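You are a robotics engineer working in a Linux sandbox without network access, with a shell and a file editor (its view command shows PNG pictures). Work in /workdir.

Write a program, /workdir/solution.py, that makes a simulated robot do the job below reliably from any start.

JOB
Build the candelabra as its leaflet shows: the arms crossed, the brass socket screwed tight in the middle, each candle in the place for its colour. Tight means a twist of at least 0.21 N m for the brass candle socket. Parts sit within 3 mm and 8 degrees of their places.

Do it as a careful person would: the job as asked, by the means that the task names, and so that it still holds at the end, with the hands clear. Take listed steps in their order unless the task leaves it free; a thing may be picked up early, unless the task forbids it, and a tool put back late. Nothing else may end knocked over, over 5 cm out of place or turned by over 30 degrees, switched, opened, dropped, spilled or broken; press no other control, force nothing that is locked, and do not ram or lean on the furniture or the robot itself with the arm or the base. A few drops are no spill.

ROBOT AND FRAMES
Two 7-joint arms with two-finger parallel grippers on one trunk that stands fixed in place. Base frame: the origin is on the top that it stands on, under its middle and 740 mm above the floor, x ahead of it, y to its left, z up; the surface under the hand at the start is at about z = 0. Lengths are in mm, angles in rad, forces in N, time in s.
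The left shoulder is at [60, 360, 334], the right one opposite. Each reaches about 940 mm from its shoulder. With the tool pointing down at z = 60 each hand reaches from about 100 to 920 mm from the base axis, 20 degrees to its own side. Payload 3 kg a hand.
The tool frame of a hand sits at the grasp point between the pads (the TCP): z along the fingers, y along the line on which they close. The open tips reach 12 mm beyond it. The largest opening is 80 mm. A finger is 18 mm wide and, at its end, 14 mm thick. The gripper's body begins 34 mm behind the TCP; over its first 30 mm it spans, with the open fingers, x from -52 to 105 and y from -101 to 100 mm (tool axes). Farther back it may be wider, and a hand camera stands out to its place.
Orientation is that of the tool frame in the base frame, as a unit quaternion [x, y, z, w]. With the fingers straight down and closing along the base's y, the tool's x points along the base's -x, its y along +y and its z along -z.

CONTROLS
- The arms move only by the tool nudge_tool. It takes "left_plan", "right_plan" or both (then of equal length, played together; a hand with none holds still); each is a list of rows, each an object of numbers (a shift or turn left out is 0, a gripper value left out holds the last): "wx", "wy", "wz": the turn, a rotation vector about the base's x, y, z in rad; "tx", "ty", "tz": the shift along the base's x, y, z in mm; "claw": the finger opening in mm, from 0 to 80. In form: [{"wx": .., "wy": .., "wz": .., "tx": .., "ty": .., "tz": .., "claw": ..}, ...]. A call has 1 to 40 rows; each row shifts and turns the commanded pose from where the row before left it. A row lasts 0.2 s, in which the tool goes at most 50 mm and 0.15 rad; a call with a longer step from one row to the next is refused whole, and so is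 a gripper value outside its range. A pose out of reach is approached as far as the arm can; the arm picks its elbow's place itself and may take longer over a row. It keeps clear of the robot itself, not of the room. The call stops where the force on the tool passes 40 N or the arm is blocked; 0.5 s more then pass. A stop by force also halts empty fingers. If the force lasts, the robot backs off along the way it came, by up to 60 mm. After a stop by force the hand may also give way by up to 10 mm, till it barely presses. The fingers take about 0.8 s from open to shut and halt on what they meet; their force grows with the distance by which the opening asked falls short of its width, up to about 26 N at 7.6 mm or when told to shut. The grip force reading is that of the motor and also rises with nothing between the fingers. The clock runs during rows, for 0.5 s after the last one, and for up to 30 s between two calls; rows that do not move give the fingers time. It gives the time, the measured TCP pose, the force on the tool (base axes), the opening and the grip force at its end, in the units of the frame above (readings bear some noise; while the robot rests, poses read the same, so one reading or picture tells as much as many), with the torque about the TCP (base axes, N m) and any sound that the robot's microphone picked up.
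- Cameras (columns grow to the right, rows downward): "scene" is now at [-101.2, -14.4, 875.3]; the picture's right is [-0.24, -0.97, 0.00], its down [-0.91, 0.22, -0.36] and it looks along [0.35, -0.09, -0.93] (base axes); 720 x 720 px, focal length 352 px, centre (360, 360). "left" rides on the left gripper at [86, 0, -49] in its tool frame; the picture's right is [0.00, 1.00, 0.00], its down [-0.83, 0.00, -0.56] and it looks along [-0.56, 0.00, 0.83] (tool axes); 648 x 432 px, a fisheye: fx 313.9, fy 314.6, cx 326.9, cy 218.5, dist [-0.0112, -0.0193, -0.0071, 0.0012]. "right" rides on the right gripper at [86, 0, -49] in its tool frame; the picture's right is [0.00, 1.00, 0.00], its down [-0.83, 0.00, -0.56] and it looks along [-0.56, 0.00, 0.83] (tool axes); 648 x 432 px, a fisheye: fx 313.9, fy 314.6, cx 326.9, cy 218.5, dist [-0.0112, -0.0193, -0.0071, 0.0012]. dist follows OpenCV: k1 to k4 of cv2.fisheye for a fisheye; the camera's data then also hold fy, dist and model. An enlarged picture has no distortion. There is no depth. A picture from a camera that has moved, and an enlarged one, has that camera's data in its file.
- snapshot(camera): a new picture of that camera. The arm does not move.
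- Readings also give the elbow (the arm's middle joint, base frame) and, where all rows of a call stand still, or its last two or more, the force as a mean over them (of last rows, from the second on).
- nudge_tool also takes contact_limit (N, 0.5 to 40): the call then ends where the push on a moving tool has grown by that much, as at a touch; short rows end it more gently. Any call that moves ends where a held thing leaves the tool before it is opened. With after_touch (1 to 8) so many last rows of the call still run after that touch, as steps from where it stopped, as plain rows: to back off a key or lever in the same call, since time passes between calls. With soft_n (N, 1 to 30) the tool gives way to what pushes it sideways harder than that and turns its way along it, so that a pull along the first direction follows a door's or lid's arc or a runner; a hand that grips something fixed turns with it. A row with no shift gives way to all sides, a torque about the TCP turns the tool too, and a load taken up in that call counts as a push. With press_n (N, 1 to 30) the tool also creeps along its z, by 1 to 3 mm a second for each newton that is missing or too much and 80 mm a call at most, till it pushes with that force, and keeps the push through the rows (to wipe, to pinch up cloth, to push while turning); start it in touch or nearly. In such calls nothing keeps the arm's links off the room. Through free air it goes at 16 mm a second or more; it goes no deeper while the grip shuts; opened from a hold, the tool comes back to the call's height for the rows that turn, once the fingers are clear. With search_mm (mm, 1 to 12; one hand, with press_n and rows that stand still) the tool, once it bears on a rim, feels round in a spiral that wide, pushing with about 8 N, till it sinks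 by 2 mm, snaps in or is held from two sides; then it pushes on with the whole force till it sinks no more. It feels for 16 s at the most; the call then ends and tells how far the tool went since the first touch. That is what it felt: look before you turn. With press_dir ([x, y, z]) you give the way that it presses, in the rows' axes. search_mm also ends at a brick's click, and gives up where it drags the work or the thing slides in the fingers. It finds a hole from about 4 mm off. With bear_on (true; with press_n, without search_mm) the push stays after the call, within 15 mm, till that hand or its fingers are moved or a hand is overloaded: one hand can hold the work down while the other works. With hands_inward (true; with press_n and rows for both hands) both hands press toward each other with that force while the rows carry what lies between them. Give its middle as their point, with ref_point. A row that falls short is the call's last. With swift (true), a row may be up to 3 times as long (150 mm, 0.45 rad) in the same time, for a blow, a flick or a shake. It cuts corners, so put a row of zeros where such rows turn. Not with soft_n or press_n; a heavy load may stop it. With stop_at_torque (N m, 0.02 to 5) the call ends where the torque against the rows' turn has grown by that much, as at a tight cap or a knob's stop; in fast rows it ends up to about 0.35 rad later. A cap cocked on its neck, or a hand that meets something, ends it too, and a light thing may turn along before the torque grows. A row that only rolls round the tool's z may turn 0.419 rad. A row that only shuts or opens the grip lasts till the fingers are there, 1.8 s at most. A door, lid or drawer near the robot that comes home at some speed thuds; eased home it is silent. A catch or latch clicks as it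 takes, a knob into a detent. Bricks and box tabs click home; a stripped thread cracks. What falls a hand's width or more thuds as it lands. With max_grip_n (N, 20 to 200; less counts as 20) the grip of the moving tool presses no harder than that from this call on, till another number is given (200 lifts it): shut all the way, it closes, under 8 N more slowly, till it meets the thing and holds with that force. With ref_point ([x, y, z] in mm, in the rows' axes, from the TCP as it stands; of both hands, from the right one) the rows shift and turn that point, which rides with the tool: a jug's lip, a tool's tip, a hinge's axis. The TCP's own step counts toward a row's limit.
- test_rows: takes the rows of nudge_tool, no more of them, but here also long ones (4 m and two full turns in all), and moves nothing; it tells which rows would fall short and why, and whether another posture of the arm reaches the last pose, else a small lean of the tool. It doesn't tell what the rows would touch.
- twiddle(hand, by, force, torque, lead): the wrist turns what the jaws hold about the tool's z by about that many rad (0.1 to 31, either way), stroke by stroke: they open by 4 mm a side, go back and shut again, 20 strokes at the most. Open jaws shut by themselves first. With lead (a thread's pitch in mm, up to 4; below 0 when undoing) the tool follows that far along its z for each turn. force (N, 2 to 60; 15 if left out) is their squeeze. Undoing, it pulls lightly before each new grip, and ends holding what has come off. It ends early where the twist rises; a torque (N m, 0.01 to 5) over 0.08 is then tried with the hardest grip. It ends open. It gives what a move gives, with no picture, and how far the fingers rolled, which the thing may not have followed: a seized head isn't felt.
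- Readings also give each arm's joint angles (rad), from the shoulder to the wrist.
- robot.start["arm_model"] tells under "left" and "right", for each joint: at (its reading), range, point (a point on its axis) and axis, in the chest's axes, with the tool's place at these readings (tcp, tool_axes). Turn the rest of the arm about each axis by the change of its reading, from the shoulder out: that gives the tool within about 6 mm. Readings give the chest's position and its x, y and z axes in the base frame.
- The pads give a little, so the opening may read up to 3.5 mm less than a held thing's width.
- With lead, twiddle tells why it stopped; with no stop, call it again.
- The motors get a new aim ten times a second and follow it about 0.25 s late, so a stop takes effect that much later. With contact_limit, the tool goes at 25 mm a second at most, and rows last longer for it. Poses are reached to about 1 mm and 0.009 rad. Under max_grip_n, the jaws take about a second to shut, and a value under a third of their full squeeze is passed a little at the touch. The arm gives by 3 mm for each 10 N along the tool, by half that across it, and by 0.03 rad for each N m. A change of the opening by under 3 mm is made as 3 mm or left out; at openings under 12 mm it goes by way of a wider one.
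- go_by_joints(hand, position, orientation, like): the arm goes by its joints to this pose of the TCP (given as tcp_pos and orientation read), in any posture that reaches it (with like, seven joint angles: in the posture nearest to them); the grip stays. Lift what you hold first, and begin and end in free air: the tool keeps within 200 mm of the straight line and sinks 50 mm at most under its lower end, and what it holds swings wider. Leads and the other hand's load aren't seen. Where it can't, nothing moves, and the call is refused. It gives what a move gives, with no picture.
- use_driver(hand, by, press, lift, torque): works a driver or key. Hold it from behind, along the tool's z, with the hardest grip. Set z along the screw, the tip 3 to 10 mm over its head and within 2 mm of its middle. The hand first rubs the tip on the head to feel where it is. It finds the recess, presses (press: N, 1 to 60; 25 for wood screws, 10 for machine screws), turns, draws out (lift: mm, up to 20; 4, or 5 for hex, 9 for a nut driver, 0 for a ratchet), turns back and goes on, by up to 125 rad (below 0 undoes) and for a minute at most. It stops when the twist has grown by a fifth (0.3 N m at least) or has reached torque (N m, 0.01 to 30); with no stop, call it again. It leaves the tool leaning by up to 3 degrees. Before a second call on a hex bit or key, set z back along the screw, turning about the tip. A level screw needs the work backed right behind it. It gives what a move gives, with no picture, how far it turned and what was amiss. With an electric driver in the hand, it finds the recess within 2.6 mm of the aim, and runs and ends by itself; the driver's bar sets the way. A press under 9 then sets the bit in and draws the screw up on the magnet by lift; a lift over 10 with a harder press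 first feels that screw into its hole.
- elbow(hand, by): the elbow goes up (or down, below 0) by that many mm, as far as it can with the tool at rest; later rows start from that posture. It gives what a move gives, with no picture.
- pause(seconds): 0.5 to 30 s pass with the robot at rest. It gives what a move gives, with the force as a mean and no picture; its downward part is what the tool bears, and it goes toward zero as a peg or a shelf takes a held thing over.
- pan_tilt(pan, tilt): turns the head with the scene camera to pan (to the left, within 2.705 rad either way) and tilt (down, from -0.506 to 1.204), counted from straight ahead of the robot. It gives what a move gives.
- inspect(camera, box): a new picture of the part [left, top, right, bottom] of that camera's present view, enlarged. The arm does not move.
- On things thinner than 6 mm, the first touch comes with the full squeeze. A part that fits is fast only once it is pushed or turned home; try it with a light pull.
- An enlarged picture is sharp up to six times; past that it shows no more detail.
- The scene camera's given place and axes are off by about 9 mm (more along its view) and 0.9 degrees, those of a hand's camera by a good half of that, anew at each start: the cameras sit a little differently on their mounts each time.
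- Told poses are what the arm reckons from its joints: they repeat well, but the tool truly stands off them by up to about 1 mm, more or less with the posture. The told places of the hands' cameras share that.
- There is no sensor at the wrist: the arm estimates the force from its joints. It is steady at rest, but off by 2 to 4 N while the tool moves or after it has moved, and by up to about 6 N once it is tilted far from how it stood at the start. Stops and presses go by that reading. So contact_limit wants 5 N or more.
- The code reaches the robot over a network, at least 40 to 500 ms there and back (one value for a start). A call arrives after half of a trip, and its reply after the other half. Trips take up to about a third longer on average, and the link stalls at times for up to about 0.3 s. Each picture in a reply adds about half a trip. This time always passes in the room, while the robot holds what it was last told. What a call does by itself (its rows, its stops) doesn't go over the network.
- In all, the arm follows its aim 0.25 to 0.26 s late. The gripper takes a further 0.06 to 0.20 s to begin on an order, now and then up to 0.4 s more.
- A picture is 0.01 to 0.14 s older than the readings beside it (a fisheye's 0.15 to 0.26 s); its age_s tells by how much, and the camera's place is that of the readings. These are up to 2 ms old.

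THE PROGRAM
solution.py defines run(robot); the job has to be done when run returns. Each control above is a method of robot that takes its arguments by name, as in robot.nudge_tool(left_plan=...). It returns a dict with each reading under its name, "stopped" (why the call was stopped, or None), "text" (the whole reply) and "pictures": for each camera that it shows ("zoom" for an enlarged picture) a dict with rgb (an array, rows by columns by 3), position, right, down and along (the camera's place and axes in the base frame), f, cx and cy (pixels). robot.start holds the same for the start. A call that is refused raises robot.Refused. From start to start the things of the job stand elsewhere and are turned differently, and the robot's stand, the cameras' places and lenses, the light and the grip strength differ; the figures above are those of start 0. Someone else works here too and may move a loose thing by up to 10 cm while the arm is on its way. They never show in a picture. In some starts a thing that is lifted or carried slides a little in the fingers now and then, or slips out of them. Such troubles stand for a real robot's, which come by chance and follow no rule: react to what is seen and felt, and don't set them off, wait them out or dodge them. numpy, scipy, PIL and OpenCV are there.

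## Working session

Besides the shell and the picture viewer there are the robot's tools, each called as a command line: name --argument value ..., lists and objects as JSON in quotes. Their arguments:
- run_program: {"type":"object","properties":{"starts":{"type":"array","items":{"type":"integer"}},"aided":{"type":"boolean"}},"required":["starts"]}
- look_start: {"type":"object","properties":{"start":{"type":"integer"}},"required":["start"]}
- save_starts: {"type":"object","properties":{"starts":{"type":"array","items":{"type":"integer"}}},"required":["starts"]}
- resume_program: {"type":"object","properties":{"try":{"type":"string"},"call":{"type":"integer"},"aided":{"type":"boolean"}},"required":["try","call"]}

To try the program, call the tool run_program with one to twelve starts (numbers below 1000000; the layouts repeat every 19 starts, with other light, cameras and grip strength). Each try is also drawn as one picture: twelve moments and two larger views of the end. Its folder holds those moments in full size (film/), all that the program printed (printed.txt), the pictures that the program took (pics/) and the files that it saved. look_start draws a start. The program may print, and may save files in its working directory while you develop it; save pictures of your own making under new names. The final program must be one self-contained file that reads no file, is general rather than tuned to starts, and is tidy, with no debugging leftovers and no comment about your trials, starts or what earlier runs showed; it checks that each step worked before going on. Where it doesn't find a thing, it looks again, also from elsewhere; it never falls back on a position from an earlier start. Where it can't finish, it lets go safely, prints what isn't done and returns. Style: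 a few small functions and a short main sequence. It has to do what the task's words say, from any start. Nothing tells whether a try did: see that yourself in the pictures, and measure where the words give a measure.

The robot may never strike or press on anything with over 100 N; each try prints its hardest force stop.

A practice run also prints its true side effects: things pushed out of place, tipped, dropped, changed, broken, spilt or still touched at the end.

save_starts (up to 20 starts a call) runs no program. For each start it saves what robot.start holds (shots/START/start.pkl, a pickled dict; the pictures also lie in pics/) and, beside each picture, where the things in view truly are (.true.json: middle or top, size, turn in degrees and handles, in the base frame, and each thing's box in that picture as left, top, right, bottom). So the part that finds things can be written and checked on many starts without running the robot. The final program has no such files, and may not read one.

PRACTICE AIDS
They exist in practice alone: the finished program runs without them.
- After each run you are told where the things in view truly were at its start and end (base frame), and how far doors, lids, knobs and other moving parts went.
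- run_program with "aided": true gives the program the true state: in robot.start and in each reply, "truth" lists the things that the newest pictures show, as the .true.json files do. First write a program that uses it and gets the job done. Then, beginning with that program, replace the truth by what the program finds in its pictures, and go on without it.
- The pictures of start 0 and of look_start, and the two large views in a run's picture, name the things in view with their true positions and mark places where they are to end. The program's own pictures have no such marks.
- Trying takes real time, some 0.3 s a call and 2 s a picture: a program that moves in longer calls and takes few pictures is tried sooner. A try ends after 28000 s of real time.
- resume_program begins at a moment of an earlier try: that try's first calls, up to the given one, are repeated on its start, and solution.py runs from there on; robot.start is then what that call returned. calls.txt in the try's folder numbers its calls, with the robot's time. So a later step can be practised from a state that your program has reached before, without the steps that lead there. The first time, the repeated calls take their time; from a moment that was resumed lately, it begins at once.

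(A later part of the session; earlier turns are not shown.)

```bash
cd /workdir/dev; cat wrap.py; (OMP_NUM_THREADS=1 timeout 500 python -u mock.py 023_start105 2>&1 | tail -25) & (OMP_NUM_THREADS=1 timeout 500 python -u mock.py 023_start112 2>&1 | tail -25); wait
```

```text
"""development wrapper: loads src/, logs calls and fits"""
import glob,time,pickle,os,traceback,numpy as np,cv2
np.set_printoptions(suppress=True,precision=2,linewidth=220)
G={'__name__':'sol'}
import sys,types
mod=types.ModuleType('sol');sys.modules['sol']=mod;G=mod.__dict__
for f in sorted(glob.glob('/workdir/src/*.py')): exec(compile(open(f).read(),f,'exec'),G)
S=types.SimpleNamespace(n=0,t=0,out=None,t0=time.time(),views=0,fits=[])
def say(*a):
    if S.out is None: S.out=open('log.txt','w')
    print('%4d %6.1f|'%(S.n,S.t),*a,file=S.out,flush=True)
class Robot:
    def __init__(s,robot): s.r=robot;s.start=robot.start;s.Refused=robot.Refused
    def __getattr__(s,name):
        def call(**k):
            if S.t>S.cap: raise Capped()
            side=k.get('hand') or next((h for h in('left','right') if h+'_plan' in k),None) or getattr(s,'last')
            s.__dict__['last']=side
            d={a:(np.round(b,2).tolist() if isinstance(b,(list,float)) else b) for a,b in k.items() if not a.endswith('_plan') and a not in('hand','orientation','like')}
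            if side and side+'_plan' in k:
                P=k[side+'_plan'];d['rows']=len(P);d['by']=np.array([sum(r.get(c,0) for r in P) for c in('tx','ty','tz','wx','wy','wz')])
                if any('claw' in r for r in P): d['claw']=[round(r['claw'],1) for r in P if 'claw' in r][-1]
            try: r=getattr(s.r,name)(**k)
            except s.r.Refused as e: S.n+=1;say(name,side,d,'REFUSED',e);raise
            S.n+=1;S.t=r.get('time',S.t)
            for p in (r.get('pictures') or {}).values(): p['n']=S.n
            extra=[l for l in r['text'].split('\n') if l and not l.startswith(('left_','right_','chest','head','time','left joints allow','right joints allow'))]
            if name=='test_rows':
                if 'no clear posture' in r['text']: say('oracle no',side[0],d['by'])
                return r
            extra=[l for l in extra if not (r['stopped'] and l in str(r['stopped']))]
            if name in('inspect','snapshot') or name=='pause' and k['seconds']<1: return r
            if 'time' in r and side: say(name[:5],side[0],' '.join('%s=%s'%kv for kv in d.items()),'->',r[side+'_tcp_pos'],'F',r[side+'_ft_force'],'T',r[side+'_wrist_torque'],'gap',r[side+'_finger_gap'],r[side+'_finger_force'],
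                ('q %s'%np.array(r[side+'_joint angles'])) if name in('go_by_joints','twiddle') else '',('STOPPED '+str(r['stopped']).replace('the force on the tool changed by as much as was asked; the commanded pose now lies on the row\'s line, as far along as the tool got','contact')) if r['stopped'] else '',' / '.join(extra))
            else: say(name,side,d,' / '.join(extra)[:300])
            return r
        return call
    last=None
V=G['View'];init=V.__init__
def vinit(s,p,m): init(s,p,m);s.n=p.get('n',0);s.picture=p
V.__init__=vinit
def draw(view,shape,frame,name):
    im=view.rgb.copy()
    for u in G['model_edges'](shape,frame,view)[2]: cv2.circle(im,(int(u[0]*16),int(u[1]*16)),20,(0,255,0),-1,cv2.LINE_AA,4)
    cv2.putText(im,'%d %s'%(view.n,name),(5,28),0,.9,(255,255,0),2);os.makedirs('ov',exist_ok=True);S.views+=1
    cv2.imwrite('ov/%04d_%d.jpg'%(view.n,S.views),im[...,::-1])
def describe(T): return '%s yaw %.3f lean %.3f'%(T[:3,3],G['yaw_of'](T),G['lean_of'](T))
def keep(tag,view,**k):
    p={a:b for a,b in view.picture.items() if a!='rgb'};p['jpg']=cv2.imencode('.jpg',view.rgb,[1,95,cv2.IMWRITE_JPEG_SAMPLING_FACTOR,cv2.IMWRITE_JPEG_SAMPLING_FACTOR_444])[1]
    with open('log.pkl','ab') as f: pickle.dump(dict(tag=tag,pic=p,frame=view.frame,cover=view.cover,**k),f)
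class Capped(Exception): pass
S.cap=2200;S.setbacks=0
def guarded(main):
    def run(robot):
        try: main(Robot(robot))
        except Exception: say(traceback.format_exc());print(traceback.format_exc()[-150:])
        finally: print('sim %d setbacks %d'%(S.t,S.setbacks));say('real',round(time.time()-S.t0),'cpu',round(time.process_time()))
    return run
def trace():
    fit0,refine0=G['fit'],G['refine'];depth=[0]
    names={id(v.shape):k for k,v in G.items() if isinstance(v,G['Kind'])}
    def caller():
        f=sys._getframe(2)
        while f.f_code.co_name in('measure','<listcomp>','<genexpr>'): f=f.f_back
        return f.f_code.co_name
    def fit(shape,frames,view,*a,**k):
        depth[0]+=1;T,s=fit0(shape,frames,view,*a,**k);depth[0]-=1;c=caller();name=names.get(id(shape),'peg');S.best=max(S.best,s) if c=='identify' else 0
        if c not in QUIET:
            say('   fit',c,name,'pic',view.n,describe(T),'moved',T[:3,3]-frames[0][:3,3],'seen %.2f'%s);draw(view,shape,T,'%s %s %.2f'%(c,name,s));keep(c,view,name=name,T=T,guess=frames[0],seen=s)
        return T,s
    def refine(shape,frame,views,*a,**k):
        T,s=refine0(shape,frame,views,*a,**k)
        if not depth[0]:
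            c=caller();name=names.get(id(shape),'peg')
            if c not in QUIET: say('   refine',c,name,describe(T),'moved',T[:3,3]-frame[:3,3],'seen %.2f'%s);draw(views[-1],shape,T,'%s %s %.2f'%(c,name,s));keep(c+'_near',views[-1],name=name,T=T,guess=frame,seen=s)
        return T,s
    G['fit'],G['refine']=fit,refine
QUIET={'identify'}
def _identify(cell,hand,overview,blob,kinds,hidden,f=G['identify']):
    p=f(cell,hand,overview,blob,kinds,hidden)
    say('   blob',overview.on_level(G['box_centre'](blob),15)[:2],hidden,p and (p.kind.name,describe(p.frame),'%.2f'%S.best));S.best=0;return p
G['identify']=_identify;S.best=0
import builtins
def _print(*a):
    say('PRINT',*a)
    if a[0].startswith('Setback'): S.setbacks+=1
    else: builtins.print(' '.join(map(str,a))[:110])
G['print']=_print
trace()

def checkpoint(cell,tag=''):
    os.makedirs('ck',exist_ok=True);names={v:k for k,v in G.items() if isinstance(v,G['Kind'])}
    st=dict(n=S.n,tag=tag,room=cell.room,parts=[(names[p.kind],p.frame,G['STEPS'].index(p.seat) if p.seat else None) for p in cell.parts],
      hands=[dict(mount=h.mount,aim=h.aim,lens=h.lens,camera=h.camera,hold=h.hold,part=None if h.part is None else cell.parts.index(h.part)) for h in cell.hands])
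    for h in st['hands']: h['lens']={**h['lens'],'rgb':np.broadcast_to(np.uint8(0),(432,648,3))[:,:,:0].copy()}
    pickle.dump(st,open('ck/%d.pkl'%S.n,'wb'));say('CHECKPOINT',S.n,tag)
def restore(robot,run,n):
    st=pickle.load(open(glob.glob('/workdir/runs/%s*/ck/%d.pkl'%(run,n))[0],'rb'));S.n=st['n']
    start=dict(robot.start)
    if 'left_tcp_pos' not in start: start=robot.r.pause(seconds=.5);S.n+=1
    robot.start={**start,'pictures':{s:h['lens'] for s,h in zip(G['SIDES'],st['hands'])}}
    cell=G['Cell'](robot);cell.room=st['room'];cell.parts=[G['Part'](G[k],f,None if s is None else G['STEPS'][s]) for k,f,s in st['parts']]
    for h,d in zip(cell.hands,st['hands']):
        h.__dict__.update(d);h.part=None if d['part'] is None else cell.parts[d['part']]
    return cell

def traced(name,text):
    f=G[name]
    def g(*a,**k):
        say(name.upper(),text(*a,**k));return f(*a,**k)
    G[name]=g
traced('fill',lambda cell,seat:'%d %s'%(G['STEPS'].index(seat),seat.kind.name))
traced('slide',lambda cell,m,o:'%s %s cost %.1f at %s -> %s'%(m.hand.side,m.part.kind.name,m.cost,m.part.frame[:2,3],m.goal[:3,3]));traced('topple',lambda cell,part:part.kind.name)
def _rc(cell,f=G['recover']):
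    checkpoint(cell,'recover');f(cell)
G['recover']=_rc
traced('screw',lambda *a:'');traced('recover',lambda *a:'');traced('withdraw',lambda *a:'')
traced('set_aside',lambda cell,part,*a:'%s %s'%(part.kind.name,describe(part.frame)))
traced('take',lambda cell,m:'%s %s cost %.1f at %s -> %s'%(m.hand.side,m.part.kind.name,m.cost,m.part.frame[:2,3],m.goal[:3,3]))
def _mr(cell,f=G['make_room']):
    if not cell.site_ready: checkpoint(cell,'surveyed')
    f(cell)
G['make_room']=_mr
def _re(cell,foot,f=G['rehearse']):
    c=f(cell,foot);say('   rehearse',describe(foot),'%.2f'%c);return c
G['rehearse']=_re
== 023_start105
  rehearse [ 196. -194.] -0.67 inf
  rehearse [ 196. -194.] 0.9 inf
  rehearse [ 270. -140.] 0.0 1.26
  aside foot [ 196. -194.] -> [ 270. -140.] 
  rehearse [ 270. -140.] -0.26 1.72
  rehearse [ 270. -140.] 1.31 2.23
  aside drip pan [147. -42.] -> [190.  80.] 
  drag drip pan [  93. -467.] -> [ 233. -467.] 5.3
  aside drip pan [  93. -467.] -> [ 233. -467.] 
  aside drip pan [ 407. -174.] -> [570. -80.] 
  aside brass socket [542.  14.] -> [570. 280.] 
  aside silver socket [ 320. -213.] -> [490. 340.] 
  stroke ('left', np.float64(-2.88), np.float64(4.5))
  aside drip pan [ 233. -467.] -> [570. -80.] 
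  aside silver socket [ 266. -414.] -> [570. -80.] 
   l0.3 r4.1 l1.1 l0.5 r3.5 l0.8 l0.3 l0.8 l4.3 r2.7 l1.5 l0.6 l1.3 r1.6 l0.8 l1.5 l1.4 l1.1 l0.6 l1.5
   sim 1218 s, calls 470, oracle 115, cpu 74 s
      hits
== 023_start112
  rehearse [155. -68.] 0.1 inf
  rehearse [155. -68.] 1.67 5.77
  rehearse [250. -80.] 0.0 3.26
  rehearse [250. 100.] 0.0 2.5
  aside foot [155. -68.] -> [250. 100.] 
  rehearse [250. 100.] 0.52 3.36
  rehearse [250. 100.] 2.09 2.82
  aside long bead [167. 246.] -> [190. -80.] 
  aside round bead [187. 183.] -> [470.  20.] 
  aside drip pan [ 196. -292.] -> [ 270. -100.] 
  drag brass socket [316.  16.] -> [316. -54.] 5.4
  aside brass socket [316.  16.] -> [316. -54.] lies
  aside brass socket [316. -54.] -> [250. -23.] lies
  aside brass socket [250. -23.] -> [410. -20.] 
  stroke ('right', np.float64(-2.88), np.float64(4.7))
  aside drip pan [ 254. -457.] -> [ 310. -140.] 
   l2.9 l5.8 r1.6 l3.8 r4.5 r1.3 r0.7 r3.2 l1.6 l3.8 r4.1 r3.0 l1.3 l2.6 r3.4 r1.4 r1.2 r1.0 r1.6 r1.0
   sim 1315 s, calls 504, oracle 118, cpu 207 s
      hits
      (68, 'nudge', -9, array([ 196., -292.,   61.]), [], 2)
      (69, 'joints', -9, array([ 196., -292.,   61.]), [], 2)
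```

```bash
cd /workdir/dev; cat w; ./w 023_start103 800 826 200
```

```text
#!/bin/bash
# w run from to [width] : very compact log
awk -v a=${2:-0} -v b=${3:-99999} '$1+0>=a && $1+0<=b' /workdir/runs/$1/log.txt | grep -v "blob\|tint\|candles_in" | sed 's/ T \[[^]]*\]//; s/  */ /g; s/\[ /[/g; s/ \]/]/g; s/position=//; s/contact_limit/cl/; s/rows=[0-9]* //; s/ -\?0\. -\?0\. -\?0\.\]/]/; s/by=\[0 0 0 0 0 0\] //; s/stopped in row/row/; s/^ \?\([0-9]*\) [0-9.]*|/\1/; s/nudge //; s/ yaw -\?0.000//; s/ lean 0.000//; s/ pic [0-9]*//; s/,//g; s/go_by_joints/go/; s/ (left hand)//; s/ (right hand)//' | cut -c1-${4:-170}
803 TAKE right drip pan cost 4.2 at [156.24 -521.46] -> [266.04 51.1 107.9]
804 r claw=62.0 -> [370.7 -794.4 584.5] F [3.6 0.2 -1.6] gap 62.1 0.0 
805 go_by r [156.24 -521.46 64.0] -> [156.1 -521.3 64.0] F [1.1 -1.0 -0.6] gap 62.1 0.1 q [-0.5 0.15 -0.8 2.9 -2.46 -0.18 -0.13] 
807 fit locate PAN [156.04 -522.07 -0.13] moved [-0.21 -0.61 -0.13] seen 0.78
808 r by=[-0.21 -0.61 -28.13] -> [156.1 -521.8 35.4] F [0.8 -0.1 -0.2] gap 62.1 0.1 
809 r cl=10 by=[0. 0. -22.] -> [156.1 -522.0 13.9] F [0.7 -0.9 0.2] gap 62.1 0.0 
810 r claw=0.0 -> [156.2 -522.0 14.0] F [0.7 -0.9 0.4] gap 45.2 21.9 
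811 r by=[0. 0. 45.] -> [156.6 -522.0 59.1] F [1.6 0.7 -2.0] gap 45.2 22.1 
812 go right {'position': [300.95 -521.75 166.98]} REFUSED it found no way there; nothing moved
813 go right {'position': [272.48 -617.08 138.13]} REFUSED it found no way there; nothing moved
814 go right {'position': [228.15 -590.7 94.29]} REFUSED it found no way there; nothing moved
815 r by=[72.11 -68.63 35.42 -0.3 -0.08 -0.01] -> [228.1 -590.4 93.7] F [1.5 -0.1 -2.1] gap 45.2 21.7 
816 go right {'position': [272.48 -617.08 138.13]} REFUSED it found no way there; nothing moved
817 r by=[44.33 -26.38 43.84 -0.11 -0.03 -0.06] -> [273.1 -616.7 138.4] F [1.5 -1.0 -3.6] gap 45.2 21.9 
818 go right {'position': [300.95 -521.75 166.98]} REFUSED it found no way there; nothing moved
819 go right {'position': [293.68 -594.82 161.42]} REFUSED it found no way there; nothing moved
820 r by=[21.21 22.26 23.28 0.11 0.02 -0.03] -> [293.4 -594.2 161.3] F [1.5 0.2 -2.4] gap 45.2 22.0 
821 go right {'position': [300.95 -521.75 166.98]} REFUSED it found no way there; nothing moved
822 r by=[7.26 73.07 5.56 0.31 0.06 0.1] -> [300.1 -532.2 165.2] F [2.1 -0.4 -1.4] gap 45.2 21.6 right hand out of reach approached as far as the arm can: row 4 (row 4: joint 5 6 at its end (1 is at t
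822 PRINT Setback: the right arm did not get through
822 RECOVER 
822 CHECKPOINT 822 recover
824 go right {'position': [387.93 -532.01 231.03]} REFUSED it found no way there; nothing moved
825 go right {'position': [477.86 -551.26 210.81]} REFUSED it found no way there; nothing moved
826 go_by r [423.34 -517.04 171.1] -> [423.7 -516.9 171.4] F [1.8 0.8 -2.1] gap 45.2 22.0 q [0.69 -0.04 -1.34 2.59 -2.32 -0.18 0.36] 
```

run_program --starts '[124,131,122,128,132,120,121,123,125,126,127,130]'

```text
start 124: the program ran to its end; ended at 1887 s after 1426 calls; force stops 0; side effects: none; picture: runs/024_start124/film.png
truly, at the start (base frame, mm): candelabra foot middle [196.0, -193.0, 67.0], turned 143.0 degrees; long wooden bead middle [232.0, -58.0, 17.0], turned -106.0 degrees; long candle arm middle [255.0, 130.0, 13.0], turned -90.0 degrees; round wooden bead middle [481.0, -185.0, 13.0], turned -56.0 degrees; short candle arm middle [333.0, 88.0, 13.0], turned -63.0 degrees; brass collar middle [356.0, 287.0, 6.0], turned -176.0 degrees; drip pan middle [147.0, -40.0, 5.0], turned 32.0 degrees; drip pan middle [385.0, -580.0, 5.0], turned -179.0 degrees; silver candle socket middle [453.0, -85.0, 20.0], turned -113.0 degrees; silver candle socket middle [321.0, -212.0, 20.0], turned -158.0 degrees; drip pan middle [391.0, -280.0, 5.0], turned -90.0 degrees; silver candle socket middle [266.0, -413.0, 20.0], turned -157.0 degrees; drip pan middle [408.0, -175.0, 5.0], turned 170.0 degrees; silver candle socket middle [441.0, -491.0, 20.0], turned 79.0 degrees; red dinner candle middle [450.0, 114.0, 50.0], turned -85.0 degrees; cream dinner candle middle [443.0, 206.0, 50.0], turned -85.0 degrees
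truly, at the end (base frame, mm): candelabra foot middle [270.0, -139.0, 67.0], turned 165.0 degrees; long wooden bead middle [270.0, -140.0, 47.0], turned -109.0 degrees; long candle arm middle [271.0, -139.0, 77.0], turned 165.0 degrees; round wooden bead middle [270.0, -139.0, 87.0], turned -29.0 degrees; short candle arm middle [366.0, -123.0, 44.0], turned -115.0 degrees; brass collar middle [356.0, 287.0, 6.0], turned -176.0 degrees; drip pan middle [147.0, -40.0, 5.0], turned 32.0 degrees; drip pan middle [385.0, -580.0, 5.0], turned -179.0 degrees; silver candle socket middle [453.0, -85.0, 20.0], turned -113.0 degrees; drip pan middle [227.0, -469.0, 5.0], turned -147.0 degrees; silver candle socket middle [550.0, -81.0, 20.0], turned -52.0 degrees; drip pan middle [391.0, -280.0, 5.0], turned -90.0 degrees; silver candle socket middle [266.0, -413.0, 20.0], turned -157.0 degrees; drip pan middle [391.0, -381.0, 5.0], turned 125.0 degrees; silver candle socket middle [441.0, -491.0, 20.0], turned 79.0 degrees; red dinner candle middle [450.0, 114.0, 50.0], turned -85.0 degrees
Not done (gave up after twelve tries): short arm, brass collar, drip pan, brass socket, drip pan, drip pan, dr
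sim 1887 setbacks 13

start 131: the program ran to its end; ended at 1744 s after 1061 calls; force stops 1, the hardest at 40 N; side effects: none; picture: runs/024_start131/film.png
truly, at the start (base frame, mm): candelabra foot middle [155.0, -66.0, 67.0], turned -87.0 degrees; long wooden bead middle [167.0, 247.0, 17.0], turned 114.0 degrees; long candle arm middle [66.0, 122.0, 13.0], turned -180.0 degrees; round wooden bead middle [187.0, 184.0, 13.0], turned -28.0 degrees; short candle arm middle [401.0, 417.0, 13.0], turned 158.0 degrees; brass collar middle [353.0, 19.0, 6.0], turned 89.0 degrees; drip pan middle [251.0, -374.0, 5.0], turned 27.0 degrees; drip pan middle [255.0, -456.0, 5.0], turned -87.0 degrees; silver candle socket middle [232.0, -163.0, 20.0], turned -117.0 degrees; drip pan middle [197.0, -291.0, 5.0], turned 146.0 degrees; silver candle socket middle [346.0, -265.0, 20.0], turned -62.0 degrees; drip pan middle [173.0, -207.0, 5.0], turned 177.0 degrees; silver candle socket middle [286.0, -218.0, 20.0], turned -162.0 degrees; drip pan middle [349.0, -129.0, 5.0], turned 66.0 degrees; silver candle socket middle [346.0, -375.0, 20.0], turned -115.0 degrees; red dinner candle middle [394.0, 226.0, 50.0], turned -54.0 degrees
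truly, at the end (base frame, mm): candelabra foot middle [251.0, 99.0, 67.0], turned -60.0 degrees; long wooden bead middle [251.0, 99.0, 47.0], turned -41.0 degrees; long candle arm middle [251.0, 99.0, 76.0], turned 118.0 degrees; round wooden bead middle [251.0, 100.0, 86.0], turned -20.0 degrees; short candle arm middle [251.0, 100.0, 111.0], turned -153.0 degrees; brass collar middle [252.0, 99.0, 114.0], turned -58.0 degrees; drip pan middle [311.0, 130.0, 112.0], turned -111.0 degrees; drip pan middle [190.0, 68.0, 112.0], turned -135.0 degrees; silver candle socket middle [205.0, 188.0, 96.0], turned -44.0 degrees; drip pan middle [205.0, 187.0, 77.0], turned -95.0 degrees; silver candle socket middle [191.0, 69.0, 131.0], turned -157.0 degrees; drip pan middle [297.0, 11.0, 77.0], turned 101.0 degrees; silver candle socket middle [298.0, 10.0, 96.0], turned -119.0 degrees; drip pan middle [251.0, 99.0, 124.0], turned 90.0 degrees; silver candle socket middle [312.0, 130.0, 131.0], turned -28.0 degrees; red dinner candle middle [251.0, 99.0, 186.0], turned -69.0 degrees
sim 1743 setbacks 4

start 122: the program ran to its end; ended at 1185 s after 891 calls; force stops 0; side effects: none; picture: runs/024_start122/film.png
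truly, at the start (base frame, mm): candelabra foot middle [239.0, -11.0, 67.0], turned 158.0 degrees; long wooden bead middle [166.0, 295.0, 17.0], turned 46.0 degrees; long candle arm middle [487.0, 60.0, 13.0], turned 66.0 degrees; round wooden bead middle [6.0, 88.0, 13.0], turned 103.0 degrees; short candle arm middle [249.0, 159.0, 13.0], turned -100.0 degrees; brass collar middle [119.0, 113.0, 6.0], turned -40.0 degrees; drip pan middle [86.0, -64.0, 5.0], turned 30.0 degrees; silver candle socket middle [335.0, -234.0, 20.0], turned 179.0 degrees; drip pan middle [230.0, -407.0, 5.0], turned 59.0 degrees; silver candle socket middle [401.0, -281.0, 20.0], turned 79.0 degrees; drip pan middle [137.0, -199.0, 5.0], turned -10.0 degrees; silver candle socket middle [314.0, -312.0, 20.0], turned 87.0 degrees; drip pan middle [231.0, -307.0, 5.0], turned 77.0 degrees; silver candle socket middle [406.0, -425.0, 20.0], turned -135.0 degrees; red dinner candle middle [345.0, 204.0, 50.0], turned -102.0 degrees; cream dinner candle middle [365.0, 293.0, 50.0], turned -102.0 degrees
truly, at the end (base frame, mm): candelabra foot middle [239.0, -12.0, 67.0], turned 157.0 degrees; long wooden bead middle [239.0, -11.0, 47.0], turned 73.0 degrees; long candle arm middle [239.0, -12.0, 76.0], turned 61.0 degrees; round wooden bead middle [239.0, -12.0, 86.0], turned -169.0 degrees; short candle arm middle [239.0, -12.0, 111.0], turned 150.0 degrees; brass collar middle [239.0, -12.0, 114.0], turned -178.0 degrees; drip pan middle [238.0, -11.0, 124.0], turned -167.0 degrees; drip pan middle [180.0, 22.0, 112.0], turned -34.0 degrees; silver candle socket middle [288.0, 76.0, 96.0], turned 136.0 degrees; drip pan middle [298.0, -46.0, 112.0], turned -106.0 degrees; silver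 candle socket middle [180.0, 22.0, 131.0], turned 49.0 degrees; drip pan middle [190.0, -99.0, 77.0], turned -145.0 degrees; silver candle socket middle [190.0, -99.0, 96.0], turned -33.0 degrees; drip pan middle [287.0, 75.0, 77.0], turned 94.0 degrees; silver candle socket middle [297.0, -45.0, 131.0], turned -120.0 degrees; red dinner candle middle [239.0, -12.0, 186.0], turned -151.0 degrees
sim 1185 setbacks 1

start 128: the program ran to its end; ended at 1298 s after 889 calls; force stops 0; side effects: none; picture: runs/024_start128/film.png
truly, at the start (base frame, mm): candelabra foot middle [373.0, -104.0, 67.0], turned 169.0 degrees; long wooden bead middle [347.0, 195.0, 17.0], turned -85.0 degrees; long candle arm middle [293.0, 181.0, 13.0], turned -85.0 degrees; round wooden bead middle [113.0, -178.0, 13.0], turned 16.0 degrees; short candle arm middle [37.0, 143.0, 13.0], turned 30.0 degrees; brass collar middle [237.0, 91.0, 6.0], turned -13.0 degrees; drip pan middle [257.0, -87.0, 5.0], turned -178.0 degrees; drip pan middle [291.0, -296.0, 5.0], turned 123.0 degrees; silver candle socket middle [362.0, -298.0, 20.0], turned -126.0 degrees; silver candle socket middle [355.0, -208.0, 20.0], turned 142.0 degrees; drip pan middle [430.0, -608.0, 5.0], turned 129.0 degrees; silver candle socket middle [454.0, -326.0, 20.0], turned 29.0 degrees; drip pan middle [249.0, -200.0, 5.0], turned -68.0 degrees; silver candle socket middle [397.0, -444.0, 20.0], turned 177.0 degrees; red dinner candle middle [436.0, 149.0, 50.0], turned -73.0 degrees; cream dinner candle middle [410.0, 237.0, 50.0], turned -73.0 degrees
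truly, at the end (base frame, mm): candelabra foot middle [374.0, -105.0, 67.0], turned 168.0 degrees; long wooden bead middle [374.0, -105.0, 47.0], turned -69.0 degrees; long candle arm middle [374.0, -105.0, 76.0], turned 166.0 degrees; round wooden bead middle [374.0, -106.0, 86.0], turned 63.0 degrees; short candle arm middle [374.0, -105.0, 111.0], turned 79.0 degrees; brass collar middle [374.0, -105.0, 114.0], turned -12.0 degrees; drip pan middle [470.0, -130.0, 77.0], turned 78.0 degrees; drip pan middle [387.0, -38.0, 112.0], turned 142.0 degrees; silver candle socket middle [276.0, -81.0, 96.0], turned -111.0 degrees; drip pan middle [360.0, -172.0, 112.0], turned 64.0 degrees; silver candle socket middle [471.0, -130.0, 96.0], turned -142.0 degrees; drip pan middle [374.0, -104.0, 124.0], turned -126.0 degrees; silver candle socket middle [387.0, -38.0, 131.0], turned 79.0 degrees; drip pan middle [277.0, -81.0, 77.0], turned -97.0 degrees; silver candle socket middle [360.0, -172.0, 131.0], turned -133.0 degrees; red dinner candle middle [374.0, -105.0, 186.0], turned -133.0 degrees
sim 1297 setbacks 2

start 132: the program ran to its end; ended at 1053 s after 834 calls; force stops 0; side effects: none; picture: runs/024_start132/film.png
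truly, at the start (base frame, mm): candelabra foot middle [437.0, -110.0, 67.0], turned 91.0 degrees; long wooden bead middle [511.0, 78.0, 17.0], turned -72.0 degrees; long candle arm middle [113.0, -46.0, 13.0], turned -100.0 degrees; round wooden bead middle [589.0, -124.0, 13.0], turned -105.0 degrees; short candle arm middle [170.0, 216.0, 13.0], turned 1.0 degrees; brass collar middle [533.0, 318.0, 6.0], turned 124.0 degrees; drip pan middle [245.0, -183.0, 5.0], turned -76.0 degrees; silver candle socket middle [337.0, -122.0, 20.0], turned 132.0 degrees; drip pan middle [269.0, -489.0, 5.0], turned -32.0 degrees; silver candle socket middle [413.0, -415.0, 20.0], turned 13.0 degrees; drip pan middle [370.0, -557.0, 5.0], turned -138.0 degrees; silver candle socket middle [461.0, -457.0, 20.0], turned 178.0 degrees; drip pan middle [412.0, -255.0, 5.0], turned -157.0 degrees; silver candle socket middle [282.0, -635.0, 20.0], turned -2.0 degrees; red dinner candle middle [388.0, 144.0, 50.0], turned -98.0 degrees; cream dinner candle middle [401.0, 235.0, 50.0], turned -98.0 degrees
truly, at the end (base frame, mm): candelabra foot middle [437.0, -111.0, 67.0], turned 91.0 degrees; long wooden bead middle [437.0, -111.0, 47.0], turned -74.0 degrees; long candle arm middle [437.0, -111.0, 76.0], turned -92.0 degrees; round wooden bead middle [437.0, -111.0, 86.0], turned 28.0 degrees; short candle arm middle [437.0, -111.0, 111.0], turned 176.0 degrees; brass collar middle [437.0, -111.0, 114.0], turned 121.0 degrees; drip pan middle [369.0, -106.0, 112.0], turned -87.0 degrees; drip pan middle [437.0, -111.0, 124.0], turned -34.0 degrees; silver candle socket middle [439.0, -11.0, 96.0], turned 131.0 degrees; drip pan middle [505.0, -116.0, 112.0], turned 161.0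 degrees; silver candle socket middle [368.0, -106.0, 131.0], turned 39.0 degrees; drip pan middle [434.0, -210.0, 77.0], turned -35.0 degrees; silver candle socket middle [434.0, -211.0, 96.0], turned -108.0 degrees; drip pan middle [440.0, -11.0, 77.0], turned -144.0 degrees; silver candle socket middle [504.0, -116.0, 131.0], turned 23.0 degrees; red dinner candle middle [436.0, -111.0, 186.0], turned -137.0 degrees
sim 1052 setbacks 0

start 120: the program ran to its end; ended at 1569 s after 978 calls; force stops 0; side effects: none; picture: runs/024_start120/film.png
truly, at the start (base frame, mm): candelabra foot middle [269.0, -85.0, 67.0], turned 73.0 degrees; long wooden bead middle [242.0, 87.0, 17.0], turned -32.0 degrees; long candle arm middle [190.0, 231.0, 13.0], turned -175.0 degrees; round wooden bead middle [610.0, 111.0, 13.0], turned 123.0 degrees; short candle arm middle [539.0, -131.0, 13.0], turned 35.0 degrees; brass collar middle [464.0, 332.0, 6.0], turned 45.0 degrees; drip pan middle [339.0, -196.0, 5.0], turned 179.0 degrees; drip pan middle [263.0, -366.0, 5.0], turned -129.0 degrees; silver candle socket middle [392.0, -56.0, 20.0], turned 21.0 degrees; drip pan middle [173.0, -252.0, 5.0], turned -174.0 degrees; silver candle socket middle [410.0, -411.0, 20.0], turned -6.0 degrees; drip pan middle [339.0, -491.0, 5.0], turned 20.0 degrees; silver candle socket middle [439.0, -475.0, 20.0], turned 134.0 degrees; drip pan middle [309.0, -270.0, 5.0], turned 35.0 degrees; silver candle socket middle [332.0, -636.0, 20.0], turned 59.0 degrees; red dinner candle middle [450.0, 150.0, 50.0], turned -90.0 degrees
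truly, at the end (base frame, mm): candelabra foot middle [270.0, -85.0, 67.0], turned 72.0 degrees; long wooden bead middle [270.0, -85.0, 47.0], turned -54.0 degrees; long candle arm middle [270.0, -85.0, 76.0], turned -114.0 degrees; round wooden bead middle [270.0, -85.0, 86.0], turned 39.0 degrees; short candle arm middle [270.0, -85.0, 111.0], turned 157.0 degrees; drip pan middle [228.0, -175.0, 77.0], turned 125.0 degrees; drip pan middle [263.0, -366.0, 5.0], turned -129.0 degrees; silver candle socket middle [392.0, -56.0, 20.0], turned 21.0 degrees; drip pan middle [311.0, 7.0, 77.0], turned 160.0 degrees; silver candle socket middle [410.0, -411.0, 20.0], turned -6.0 degrees; drip pan middle [396.0, -91.0, 5.0], turned -145.0 degrees; silver candle socket middle [439.0, -475.0, 20.0], turned 134.0 degrees; drip pan middle [270.0, -85.0, 124.0], turned -35.0 degrees; silver candle socket middle [332.0, -636.0, 20.0], turned 59.0 degrees; red dinner candle middle [450.0, 150.0, 50.0], turned -90.0 degrees; cream dinner candle middle [450.0, 242.0, 50.0], turned -90.0 degrees
Not done (gave up after twelve tries): drip pan, drip pan, silver socket, silver socket, silver socket, silver
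sim 1568 setbacks 15

start 121: the program ran to its end; ended at 1376 s after 858 calls; force stops 0; side effects: none; picture: runs/024_start121/film.png
truly, at the start (base frame, mm): candelabra foot middle [365.0, 103.0, 67.0], turned 117.0 degrees; long wooden bead middle [399.0, -33.0, 17.0], turned 132.0 degrees; long candle arm middle [56.0, 178.0, 13.0], turned 138.0 degrees; round wooden bead middle [415.0, 500.0, 13.0], turned 94.0 degrees; short candle arm middle [243.0, 331.0, 13.0], turned -96.0 degrees; brass collar middle [486.0, 72.0, 6.0], turned -79.0 degrees; drip pan middle [123.0, -80.0, 5.0], turned -88.0 degrees; drip pan middle [413.0, -370.0, 5.0], turned -53.0 degrees; silver candle socket middle [474.0, -12.0, 20.0], turned -84.0 degrees; drip pan middle [150.0, -260.0, 5.0], turned 99.0 degrees; silver candle socket middle [321.0, -141.0, 20.0], turned 19.0 degrees; drip pan middle [314.0, -412.0, 5.0], turned 6.0 degrees; silver candle socket middle [332.0, -235.0, 20.0], turned -146.0 degrees; drip pan middle [266.0, -47.0, 5.0], turned -70.0 degrees; silver candle socket middle [338.0, -321.0, 20.0], turned 105.0 degrees; red dinner candle middle [500.0, 339.0, 50.0], turned -92.0 degrees
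truly, at the end (base frame, mm): candelabra foot middle [365.0, 102.0, 67.0], turned 117.0 degrees; long wooden bead middle [365.0, 102.0, 47.0], turned 125.0 degrees; long candle arm middle [365.0, 102.0, 76.0], turned -153.0 degrees; round wooden bead middle [366.0, 102.0, 86.0], turned 85.0 degrees; short candle arm middle [366.0, 102.0, 111.0], turned 114.0 degrees; brass collar middle [365.0, 102.0, 114.0], turned -118.0 degrees; drip pan middle [394.0, 40.0, 112.0], turned 70.0 degrees; drip pan middle [276.0, 58.0, 77.0], turned -26.0 degrees; silver candle socket middle [338.0, 165.0, 131.0], turned -104.0 degrees; drip pan middle [455.0, 147.0, 77.0], turned 104.0 degrees; silver candle socket middle [455.0, 148.0, 96.0], turned 17.0 degrees; drip pan middle [338.0, 164.0, 112.0], turned -31.0 degrees; silver candle socket middle [275.0, 57.0, 96.0], turned -75.0 degrees; drip pan middle [365.0, 102.0, 124.0], turned -34.0 degrees; silver candle socket middle [393.0, 41.0, 131.0], turned 144.0 degrees; red dinner candle middle [365.0, 102.0, 186.0], turned -158.0 degrees
sim 1376 setbacks 0

start 123: the program ran to its end; ended at 1087 s after 816 calls; force stops 0; side effects: none; picture: runs/024_start123/film.png
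truly, at the start (base frame, mm): candelabra foot middle [196.0, -2.0, 67.0], turned 162.0 degrees; long wooden bead middle [222.0, -129.0, 17.0], turned 122.0 degrees; long candle arm middle [74.0, 171.0, 13.0], turned 145.0 degrees; round wooden bead middle [553.0, 350.0, 13.0], turned -132.0 degrees; short candle arm middle [537.0, 49.0, 13.0], turned -4.0 degrees; brass collar middle [539.0, 123.0, 6.0], turned -4.0 degrees; drip pan middle [153.0, -187.0, 5.0], turned -70.0 degrees; silver candle socket middle [401.0, -134.0, 20.0], turned 19.0 degrees; drip pan middle [305.0, -514.0, 5.0], turned 2.0 degrees; silver candle socket middle [315.0, -333.0, 20.0], turned -65.0 degrees; drip pan middle [229.0, -195.0, 5.0], turned 5.0 degrees; silver candle socket middle [264.0, -277.0, 20.0], turned -119.0 degrees; drip pan middle [320.0, -149.0, 5.0], turned -59.0 degrees; silver candle socket middle [295.0, -391.0, 20.0], turned 39.0 degrees; red dinner candle middle [350.0, 255.0, 50.0], turned -89.0 degrees; cream dinner candle middle [349.0, 347.0, 50.0], turned -89.0 degrees
truly, at the end (base frame, mm): candelabra foot middle [197.0, -2.0, 67.0], turned 162.0 degrees; long wooden bead middle [196.0, -1.0, 47.0], turned 149.0 degrees; long candle arm middle [197.0, -2.0, 76.0], turned -106.0 degrees; round wooden bead middle [196.0, -1.0, 86.0], turned 120.0 degrees; short candle arm middle [197.0, -2.0, 111.0], turned -20.0 degrees; brass collar middle [197.0, -2.0, 114.0], turned 4.0 degrees; drip pan middle [169.0, -98.0, 77.0], turned -65.0 degrees; drip pan middle [133.0, 22.0, 112.0], turned -105.0 degrees; silver candle socket middle [224.0, 95.0, 96.0], turned 33.0 degrees; drip pan middle [261.0, -25.0, 112.0], turned 161.0 degrees; silver candle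 socket middle [134.0, 22.0, 131.0], turned -160.0 degrees; drip pan middle [224.0, 94.0, 77.0], turned -86.0 degrees; silver candle socket middle [169.0, -99.0, 96.0], turned 91.0 degrees; drip pan middle [197.0, -2.0, 124.0], turned -49.0 degrees; silver candle socket middle [261.0, -26.0, 131.0], turned -71.0 degrees; red dinner candle middle [197.0, -2.0, 186.0], turned -78.0 degrees
sim 1087 setbacks 0

start 125: the program ran to its end; ended at 1105 s after 854 calls; force stops 0; side effects: none; picture: runs/024_start125/film.png
truly, at the start (base frame, mm): candelabra foot middle [273.0, -45.0, 67.0], turned -3.0 degrees; long wooden bead middle [448.0, 0.0, 17.0], turned 0.0 degrees; long candle arm middle [219.0, 331.0, 13.0], turned -55.0 degrees; round wooden bead middle [555.0, 372.0, 13.0], turned -116.0 degrees; short candle arm middle [140.0, 27.0, 13.0], turned 82.0 degrees; brass collar middle [522.0, 254.0, 6.0], turned -144.0 degrees; drip pan middle [151.0, -163.0, 5.0], turned -72.0 degrees; drip pan middle [252.0, -494.0, 5.0], turned -53.0 degrees; silver candle socket middle [538.0, -62.0, 20.0], turned 92.0 degrees; drip pan middle [190.0, -246.0, 5.0], turned -86.0 degrees; silver candle socket middle [364.0, -290.0, 20.0], turned 55.0 degrees; drip pan middle [421.0, -146.0, 5.0], turned -75.0 degrees; silver candle socket middle [426.0, -363.0, 20.0], turned 126.0 degrees; drip pan middle [339.0, -212.0, 5.0], turned -139.0 degrees; silver candle socket middle [376.0, -433.0, 20.0], turned -83.0 degrees; red dinner candle middle [421.0, 244.0, 50.0], turned -103.0 degrees
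truly, at the end (base frame, mm): candelabra foot middle [273.0, -45.0, 67.0], turned -3.0 degrees; long wooden bead middle [274.0, -45.0, 47.0], turned -57.0 degrees; long candle arm middle [273.0, -45.0, 76.0], turned -96.0 degrees; round wooden bead middle [273.0, -45.0, 86.0], turned 170.0 degrees; short candle arm middle [273.0, -45.0, 111.0], turned 170.0 degrees; brass collar middle [274.0, -45.0, 114.0], turned -142.0 degrees; drip pan middle [263.0, -144.0, 77.0], turned 161.0 degrees; drip pan middle [207.0, -33.0, 112.0], turned -18.0 degrees; silver candle socket middle [284.0, 55.0, 96.0], turned -153.0 degrees; drip pan middle [341.0, -57.0, 112.0], turned 99.0 degrees; silver candle socket middle [262.0, -144.0, 96.0], turned 63.0 degrees; drip pan middle [274.0, -44.0, 124.0], turned -148.0 degrees; silver candle socket middle [206.0, -33.0, 131.0], turned -110.0 degrees; drip pan middle [285.0, 55.0, 77.0], turned -145.0 degrees; silver candle socket middle [341.0, -57.0, 131.0], turned 103.0 degrees; red dinner candle middle [273.0, -45.0, 186.0], turned -161.0 degrees
sim 1105 setbacks 0

start 126: the program ran to its end; ended at 1561 s after 1221 calls; force stops 0; side effects: none; picture: runs/024_start126/film.png
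truly, at the start (base frame, mm): candelabra foot middle [230.0, -44.0, 67.0], turned 144.0 degrees; long wooden bead middle [299.0, -254.0, 17.0], turned 110.0 degrees; long candle arm middle [331.0, 222.0, 13.0], turned -87.0 degrees; round wooden bead middle [606.0, -9.0, 13.0], turned -85.0 degrees; short candle arm middle [151.0, 165.0, 13.0], turned -46.0 degrees; brass collar middle [423.0, -8.0, 6.0], turned 18.0 degrees; drip pan middle [283.0, -324.0, 5.0], turned -112.0 degrees; drip pan middle [274.0, -492.0, 5.0], turned 34.0 degrees; silver candle socket middle [425.0, -104.0, 20.0], turned -168.0 degrees; silver candle socket middle [204.0, -319.0, 20.0], turned 160.0 degrees; drip pan middle [371.0, -491.0, 5.0], turned 23.0 degrees; silver candle socket middle [378.0, -385.0, 20.0], turned 93.0 degrees; drip pan middle [387.0, -190.0, 5.0], turned 59.0 degrees; silver candle socket middle [426.0, -404.0, 20.0], turned -154.0 degrees; red dinner candle middle [407.0, 162.0, 50.0], turned -87.0 degrees; cream dinner candle middle [402.0, 254.0, 50.0], turned -87.0 degrees
truly, at the end (base frame, mm): candelabra foot middle [230.0, -44.0, 67.0], turned 144.0 degrees; long wooden bead middle [299.0, -254.0, 17.0], turned 110.0 degrees; long candle arm middle [330.0, 364.0, 13.0], turned -87.0 degrees; round wooden bead middle [606.0, -9.0, 13.0], turned -85.0 degrees; short candle arm middle [151.0, 165.0, 13.0], turned -46.0 degrees; brass collar middle [423.0, -8.0, 6.0], turned 18.0 degrees; drip pan middle [283.0, -324.0, 5.0], turned -112.0 degrees; silver candle socket middle [425.0, -104.0, 20.0], turned -168.0 degrees; silver candle socket middle [204.0, -319.0, 20.0], turned 160.0 degrees; drip pan middle [371.0, -491.0, 5.0], turned 23.0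 degrees; silver candle socket middle [378.0, -385.0, 20.0], turned 93.0 degrees; drip pan middle [387.0, -190.0, 5.0], turned 59.0 degrees; silver candle socket middle [426.0, -404.0, 20.0], turned -154.0 degrees; red dinner candle middle [407.0, 162.0, 50.0], turned -87.0 degrees; cream dinner candle middle [402.0, 254.0, 50.0], turned -87.0 degrees; cream dinner candle middle [410.0, 116.0, 50.0], turned -87.0 degrees
Not done (gave up after twelve tries): long bead, long arm, round bead, short arm, brass collar, drip pan, bra
sim 1561 setbacks 12

start 127: the program ran to its end; ended at 1199 s after 934 calls; force stops 0; side effects: none; picture: runs/024_start127/film.png
truly, at the start (base frame, mm): candelabra foot middle [145.0, -104.0, 67.0], turned -73.0 degrees; long wooden bead middle [490.0, -91.0, 17.0], turned -73.0 degrees; long candle arm middle [270.0, 119.0, 13.0], turned -90.0 degrees; round wooden bead middle [289.0, -61.0, 13.0], turned -107.0 degrees; short candle arm middle [315.0, 130.0, 13.0], turned -90.0 degrees; brass collar middle [403.0, 49.0, 6.0], turned -131.0 degrees; drip pan middle [413.0, -162.0, 5.0], turned -165.0 degrees; drip pan middle [252.0, -394.0, 5.0], turned 49.0 degrees; silver candle socket middle [350.0, -304.0, 20.0], turned 91.0 degrees; drip pan middle [215.0, -579.0, 5.0], turned -5.0 degrees; silver candle socket middle [386.0, -229.0, 20.0], turned 152.0 degrees; drip pan middle [199.0, -484.0, 5.0], turned 43.0 degrees; silver candle socket middle [368.0, -436.0, 20.0], turned 177.0 degrees; drip pan middle [333.0, -155.0, 5.0], turned 47.0 degrees; silver candle socket middle [296.0, -631.0, 20.0], turned -136.0 degrees; red dinner candle middle [506.0, 140.0, 50.0], turned -71.0 degrees
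truly, at the end (base frame, mm): candelabra foot middle [391.0, -62.0, 67.0], turned -60.0 degrees; long wooden bead middle [391.0, -62.0, 47.0], turned -87.0 degrees; long candle arm middle [391.0, -62.0, 76.0], turned 30.0 degrees; round wooden bead middle [392.0, -61.0, 86.0], turned -89.0 degrees; short candle arm middle [391.0, -62.0, 111.0], turned -62.0 degrees; brass collar middle [392.0, -62.0, 114.0], turned -99.0 degrees; drip pan middle [391.0, -62.0, 124.0], turned -178.0 degrees; drip pan middle [359.0, -3.0, 112.0], turned -73.0 degrees; silver candle socket middle [478.0, -12.0, 96.0], turned 61.0 degrees; drip pan middle [305.0, -111.0, 77.0], turned -67.0 degrees; silver candle socket middle [304.0, -111.0, 96.0], turned -133.0 degrees; drip pan middle [424.0, -122.0, 112.0], turned -167.0 degrees; silver candle socket middle [424.0, -122.0, 131.0], turned -49.0 degrees; drip pan middle [479.0, -12.0, 77.0], turned -43.0 degrees; silver candle socket middle [359.0, -3.0, 131.0], turned -3.0 degrees; red dinner candle middle [391.0, -62.0, 186.0], turned -12.0 degrees
sim 1199 setbacks 1

start 130: the program ran to its end; ended at 1255 s after 822 calls; force stops 0; side effects: none; picture: runs/024_start130/film.png
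truly, at the start (base frame, mm): candelabra foot middle [231.0, 9.0, 67.0], turned 124.0 degrees; long wooden bead middle [285.0, 154.0, 17.0], turned -66.0 degrees; long candle arm middle [485.0, 61.0, 13.0], turned -158.0 degrees; round wooden bead middle [233.0, 153.0, 13.0], turned -8.0 degrees; short candle arm middle [358.0, 308.0, 13.0], turned -92.0 degrees; brass collar middle [210.0, 305.0, 6.0], turned -156.0 degrees; drip pan middle [308.0, -167.0, 5.0], turned -35.0 degrees; drip pan middle [168.0, -206.0, 5.0], turned -52.0 degrees; silver candle socket middle [542.0, -48.0, 20.0], turned 89.0 degrees; drip pan middle [335.0, -503.0, 5.0], turned -37.0 degrees; silver candle socket middle [396.0, -254.0, 20.0], turned 41.0 degrees; drip pan middle [409.0, -67.0, 5.0], turned -19.0 degrees; silver candle socket middle [413.0, -317.0, 20.0], turned -122.0 degrees; drip pan middle [224.0, -409.0, 5.0], turned 51.0 degrees; silver candle socket middle [464.0, -409.0, 20.0], turned 6.0 degrees; red dinner candle middle [450.0, 250.0, 50.0], turned -90.0 degrees
truly, at the end (base frame, mm): candelabra foot middle [232.0, 9.0, 67.0], turned 124.0 degrees; long wooden bead middle [232.0, 9.0, 47.0], turned -21.0 degrees; long candle arm middle [232.0, 10.0, 76.0], turned -58.0 degrees; round wooden bead middle [232.0, 10.0, 86.0], turned -145.0 degrees; short candle arm middle [231.0, 9.0, 111.0], turned -150.0 degrees; brass collar middle [232.0, 9.0, 114.0], turned 126.0 degrees; drip pan middle [285.0, -75.0, 77.0], turned -64.0 degrees; drip pan middle [172.0, -25.0, 112.0], turned -82.0 degrees; silver candle socket middle [179.0, 95.0, 96.0], turned -43.0 degrees; drip pan middle [180.0, 95.0, 77.0], turned -155.0 degrees; silver candle socket middle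 [285.0, -76.0, 96.0], turned -3.0 degrees; drip pan middle [232.0, 10.0, 124.0], turned -36.0 degrees; silver candle socket middle [291.0, 43.0, 131.0], turned -61.0 degrees; drip pan middle [291.0, 43.0, 112.0], turned -23.0 degrees; silver candle socket middle [172.0, -25.0, 131.0], turned 64.0 degrees; red dinner candle middle [231.0, 9.0, 186.0], turned -91.0 degrees
sim 1254 setbacks 0
```

```bash
cd /workdir; cp -r src dev/src_024; for s in 124 120 126 131 128 122 127; do echo == $s; grep -E "PRINT|SLIDE|TOPPLE|Error" runs/024_start$s/log.txt | cut -c1-130; done
```

```text
== 124
  39   36.1| PRINT Setback: the foot is not where it was
 205  248.0| SLIDE right drip pan cost 4.8 at [  92.27 -466.6 ] -> [ 232.27 -466.6     0.  ]
 345  433.8| PRINT Setback: the short arm is not where it was
 371  460.5| PRINT Setback: the short arm slipped out of the fingers
 482  596.6| PRINT Setback: the short arm is not in its place
 586  740.7| PRINT Setback: the short arm is not in its place
 700  887.2| PRINT Setback: the short arm is not in its place
 801 1025.9| PRINT Setback: the short arm is not in its place
 904 1170.8| PRINT Setback: the short arm is not in its place
1009 1314.8| PRINT Setback: the short arm is not in its place
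1121 1460.1| PRINT Setback: the short arm is not in its place
1223 1603.5| PRINT Setback: the short arm is not in its place
1326 1746.1| PRINT Setback: the short arm is not in its place
1424 1880.2| PRINT Setback: the short arm is not in its place
1424 1880.2| PRINT Not done (gave up after twelve tries): short arm, brass collar, drip pan, brass socket, drip pan, drip pan, dri
== 120
 355  524.7| PRINT Setback: the drip pan slipped out of the fingers
 385  565.2| PRINT Setback: no way to move the drip pan
 410  602.2| PRINT Setback: the drip pan is not where it was
 653 1041.8| PRINT Setback: the drip pan is not where it was
 682 1084.6| PRINT Setback: no way to move the drip pan
 705 1121.6| PRINT Setback: the drip pan is not where it was
 734 1169.3| PRINT Setback: no way to move the drip pan
 834 1333.9| PRINT Setback: could not find: silver socket
 862 1373.7| PRINT Setback: no way to move the drip pan
 875 1397.5| PRINT Setback: no way to move the drip pan
 888 1417.9| PRINT Setback: no way to move the drip pan
 938 1498.5| PRINT Setback: no way to move the drip pan
 951 1520.4| PRINT Setback: no way to move the drip pan
 964 1540.7| PRINT Setback: no way to move the drip pan
 977 1559.8| PRINT Setback: no way to move the drip pan
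 977 1559.8| PRINT Not done (gave up after twelve tries): drip pan, drip pan, silver socket, silver socket, silver socket, silver 
== 126
 147  174.0| SLIDE left long arm cost 3.4 at [330.08 222.8 ] -> [330.08 362.8    0.  ]
 243  292.3| PRINT Setback: could not find: long arm
 329  397.5| PRINT Setback: could not find: long arm
 415  511.6| PRINT Setback: could not find: long arm
 503  627.7| PRINT Setback: could not find: long arm
 604  756.4| PRINT Setback: could not find: long arm
 690  867.9| PRINT Setback: could not find: long arm
 777  988.5| PRINT Setback: could not find: long arm
 861 1094.7| PRINT Setback: could not find: long arm
 961 1219.7| PRINT Setback: could not find: long arm
1046 1334.4| PRINT Setback: could not find: long arm
1132 1445.9| PRINT Setback: could not find: long arm
1220 1558.0| PRINT Setback: could not find: long arm
1220 1558.0| PRINT Not done (gave up after twelve tries): long bead, long arm, round bead, short arm, brass collar, drip pan, bras
== 131
  88  122.0| PRINT Setback: the left arm did not get through
 193  303.6| PRINT Setback: the round bead is not where it was
 237  368.1| PRINT Setback: the fingers did not get around the round bead
 316  476.4| SLIDE left brass socket cost 5.3 at [313.3   15.93] -> [313.3  -54.07  15.  ]
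 786 1338.4| PRINT Setback: the right arm did not get through
== 128
 130  183.4| PRINT Setback: the left arm did not get through
 159  223.2| PRINT Setback: the fingers did not get around the short arm
== 122
 596  840.4| PRINT Setback: the right arm did not get through
== 127
 283  367.2| PRINT Setback: the long bead is not where it was
```

```bash
cd /workdir/dev; ./w 024_start124 335 490 190 | grep -v go_by
```

```text
335 l claw=45.0 -> [271.0 -138.7 103.1] F [-0.1 3.4 3.5] gap 45.2 0.1 
336 l by=[0. 0. 78.] -> [271.1 -138.5 181.4] F [-0.5 1.3 1.0] gap 45.2 0.1 
337 fit sighted ROUND_BEAD [270.68 -138.83 72.99] yaw -0.320 lean 0.004 moved [0.16 0.41 0.09] seen 0.66
337 FILL 3 short arm
341 TAKE left short arm cost 0.6 at [333.26 87.67] -> [270.52 -139.24 98.9]
345 fit locate SHORT_ARM [325.14 73.89 0.01] yaw 2.116 moved [-8.12 -13.78 0.01] seen 0.03
345 PRINT Setback: the short arm is not where it was
345 RECOVER 
345 CHECKPOINT 345 recover
349 fit fit_foot peg [270.67 -139.39 -1.5] yaw -0.320 lean 0.005 moved [0.15 -0.15 -1.5] seen 0.49
353 fit orient_arm LONG_ARM [270.18 -139.38 63.94] yaw -0.283 moved [-0.49 0.01 0.04] seen 0.53
353 FILL 3 short arm
361 TAKE left short arm cost 1.2 at [282.49 76.22] -> [270.67 -139.39 98.9]
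364 fit locate SHORT_ARM [282.99 76.27 0.08] yaw 2.082 moved [0.5 0.05 0.08] seen 0.52
365 l by=[0.5 0.05 -27.92] -> [283.1 75.6 35.5] F [0.7 1.6 2.1] gap 45.2 0.1 
366 l cl=10 by=[0. 0. -22.] -> [282.9 75.5 13.9] F [0.5 1.2 3.2] gap 45.2 0.1 
367 l claw=0.0 -> [282.8 75.6 13.9] F [0.5 1.3 2.9] gap 26.8 32.2 
368 l by=[0. 0. 45.] -> [282.4 76.1 58.9] F [1.8 0.8 -0.9] gap 26.8 32.3 
371 l claw=40.0 -> [272.2 -137.9 221.2] F [0.2 0.8 1.2] gap 40.0 0.1 
371 PRINT Setback: the short arm slipped out of the fingers
371 RECOVER 
371 CHECKPOINT 371 recover
375 fit fit_foot peg [270.35 -139.5 -0.72] yaw -0.318 lean 0.004 moved [-0.32 -0.11 -0.72] seen 0.50
379 fit orient_arm LONG_ARM [270.99 -139.57 63.41] yaw -0.266 moved [0.64 -0.07 -0.49] seen 0.26
379 FILL 3 short arm
478 fit sighted SHORT_ARM [271.25 -139.25 95.63] yaw 1.180 lean 0.001 moved [0.89 0.25 -3.27] seen 0.05
482 fit sighted SHORT_ARM [270.92 -136.86 94.6] yaw 1.298 lean 0.026 moved [0.56 2.63 -4.3] seen 0.07
482 PRINT Setback: the short arm is not in its place
482 RECOVER 
482 CHECKPOINT 482 recover
486 fit fit_foot peg [270.52 -139.49 -0.53] yaw -0.300 lean 0.006 moved [0.17 0.01 -0.53] seen 0.50
490 fit orient_arm LONG_ARM [269.64 -139.61 64.64] yaw -0.271 moved [-0.88 -0.13 0.74] seen 0.28
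490 FILL 3 short arm
```

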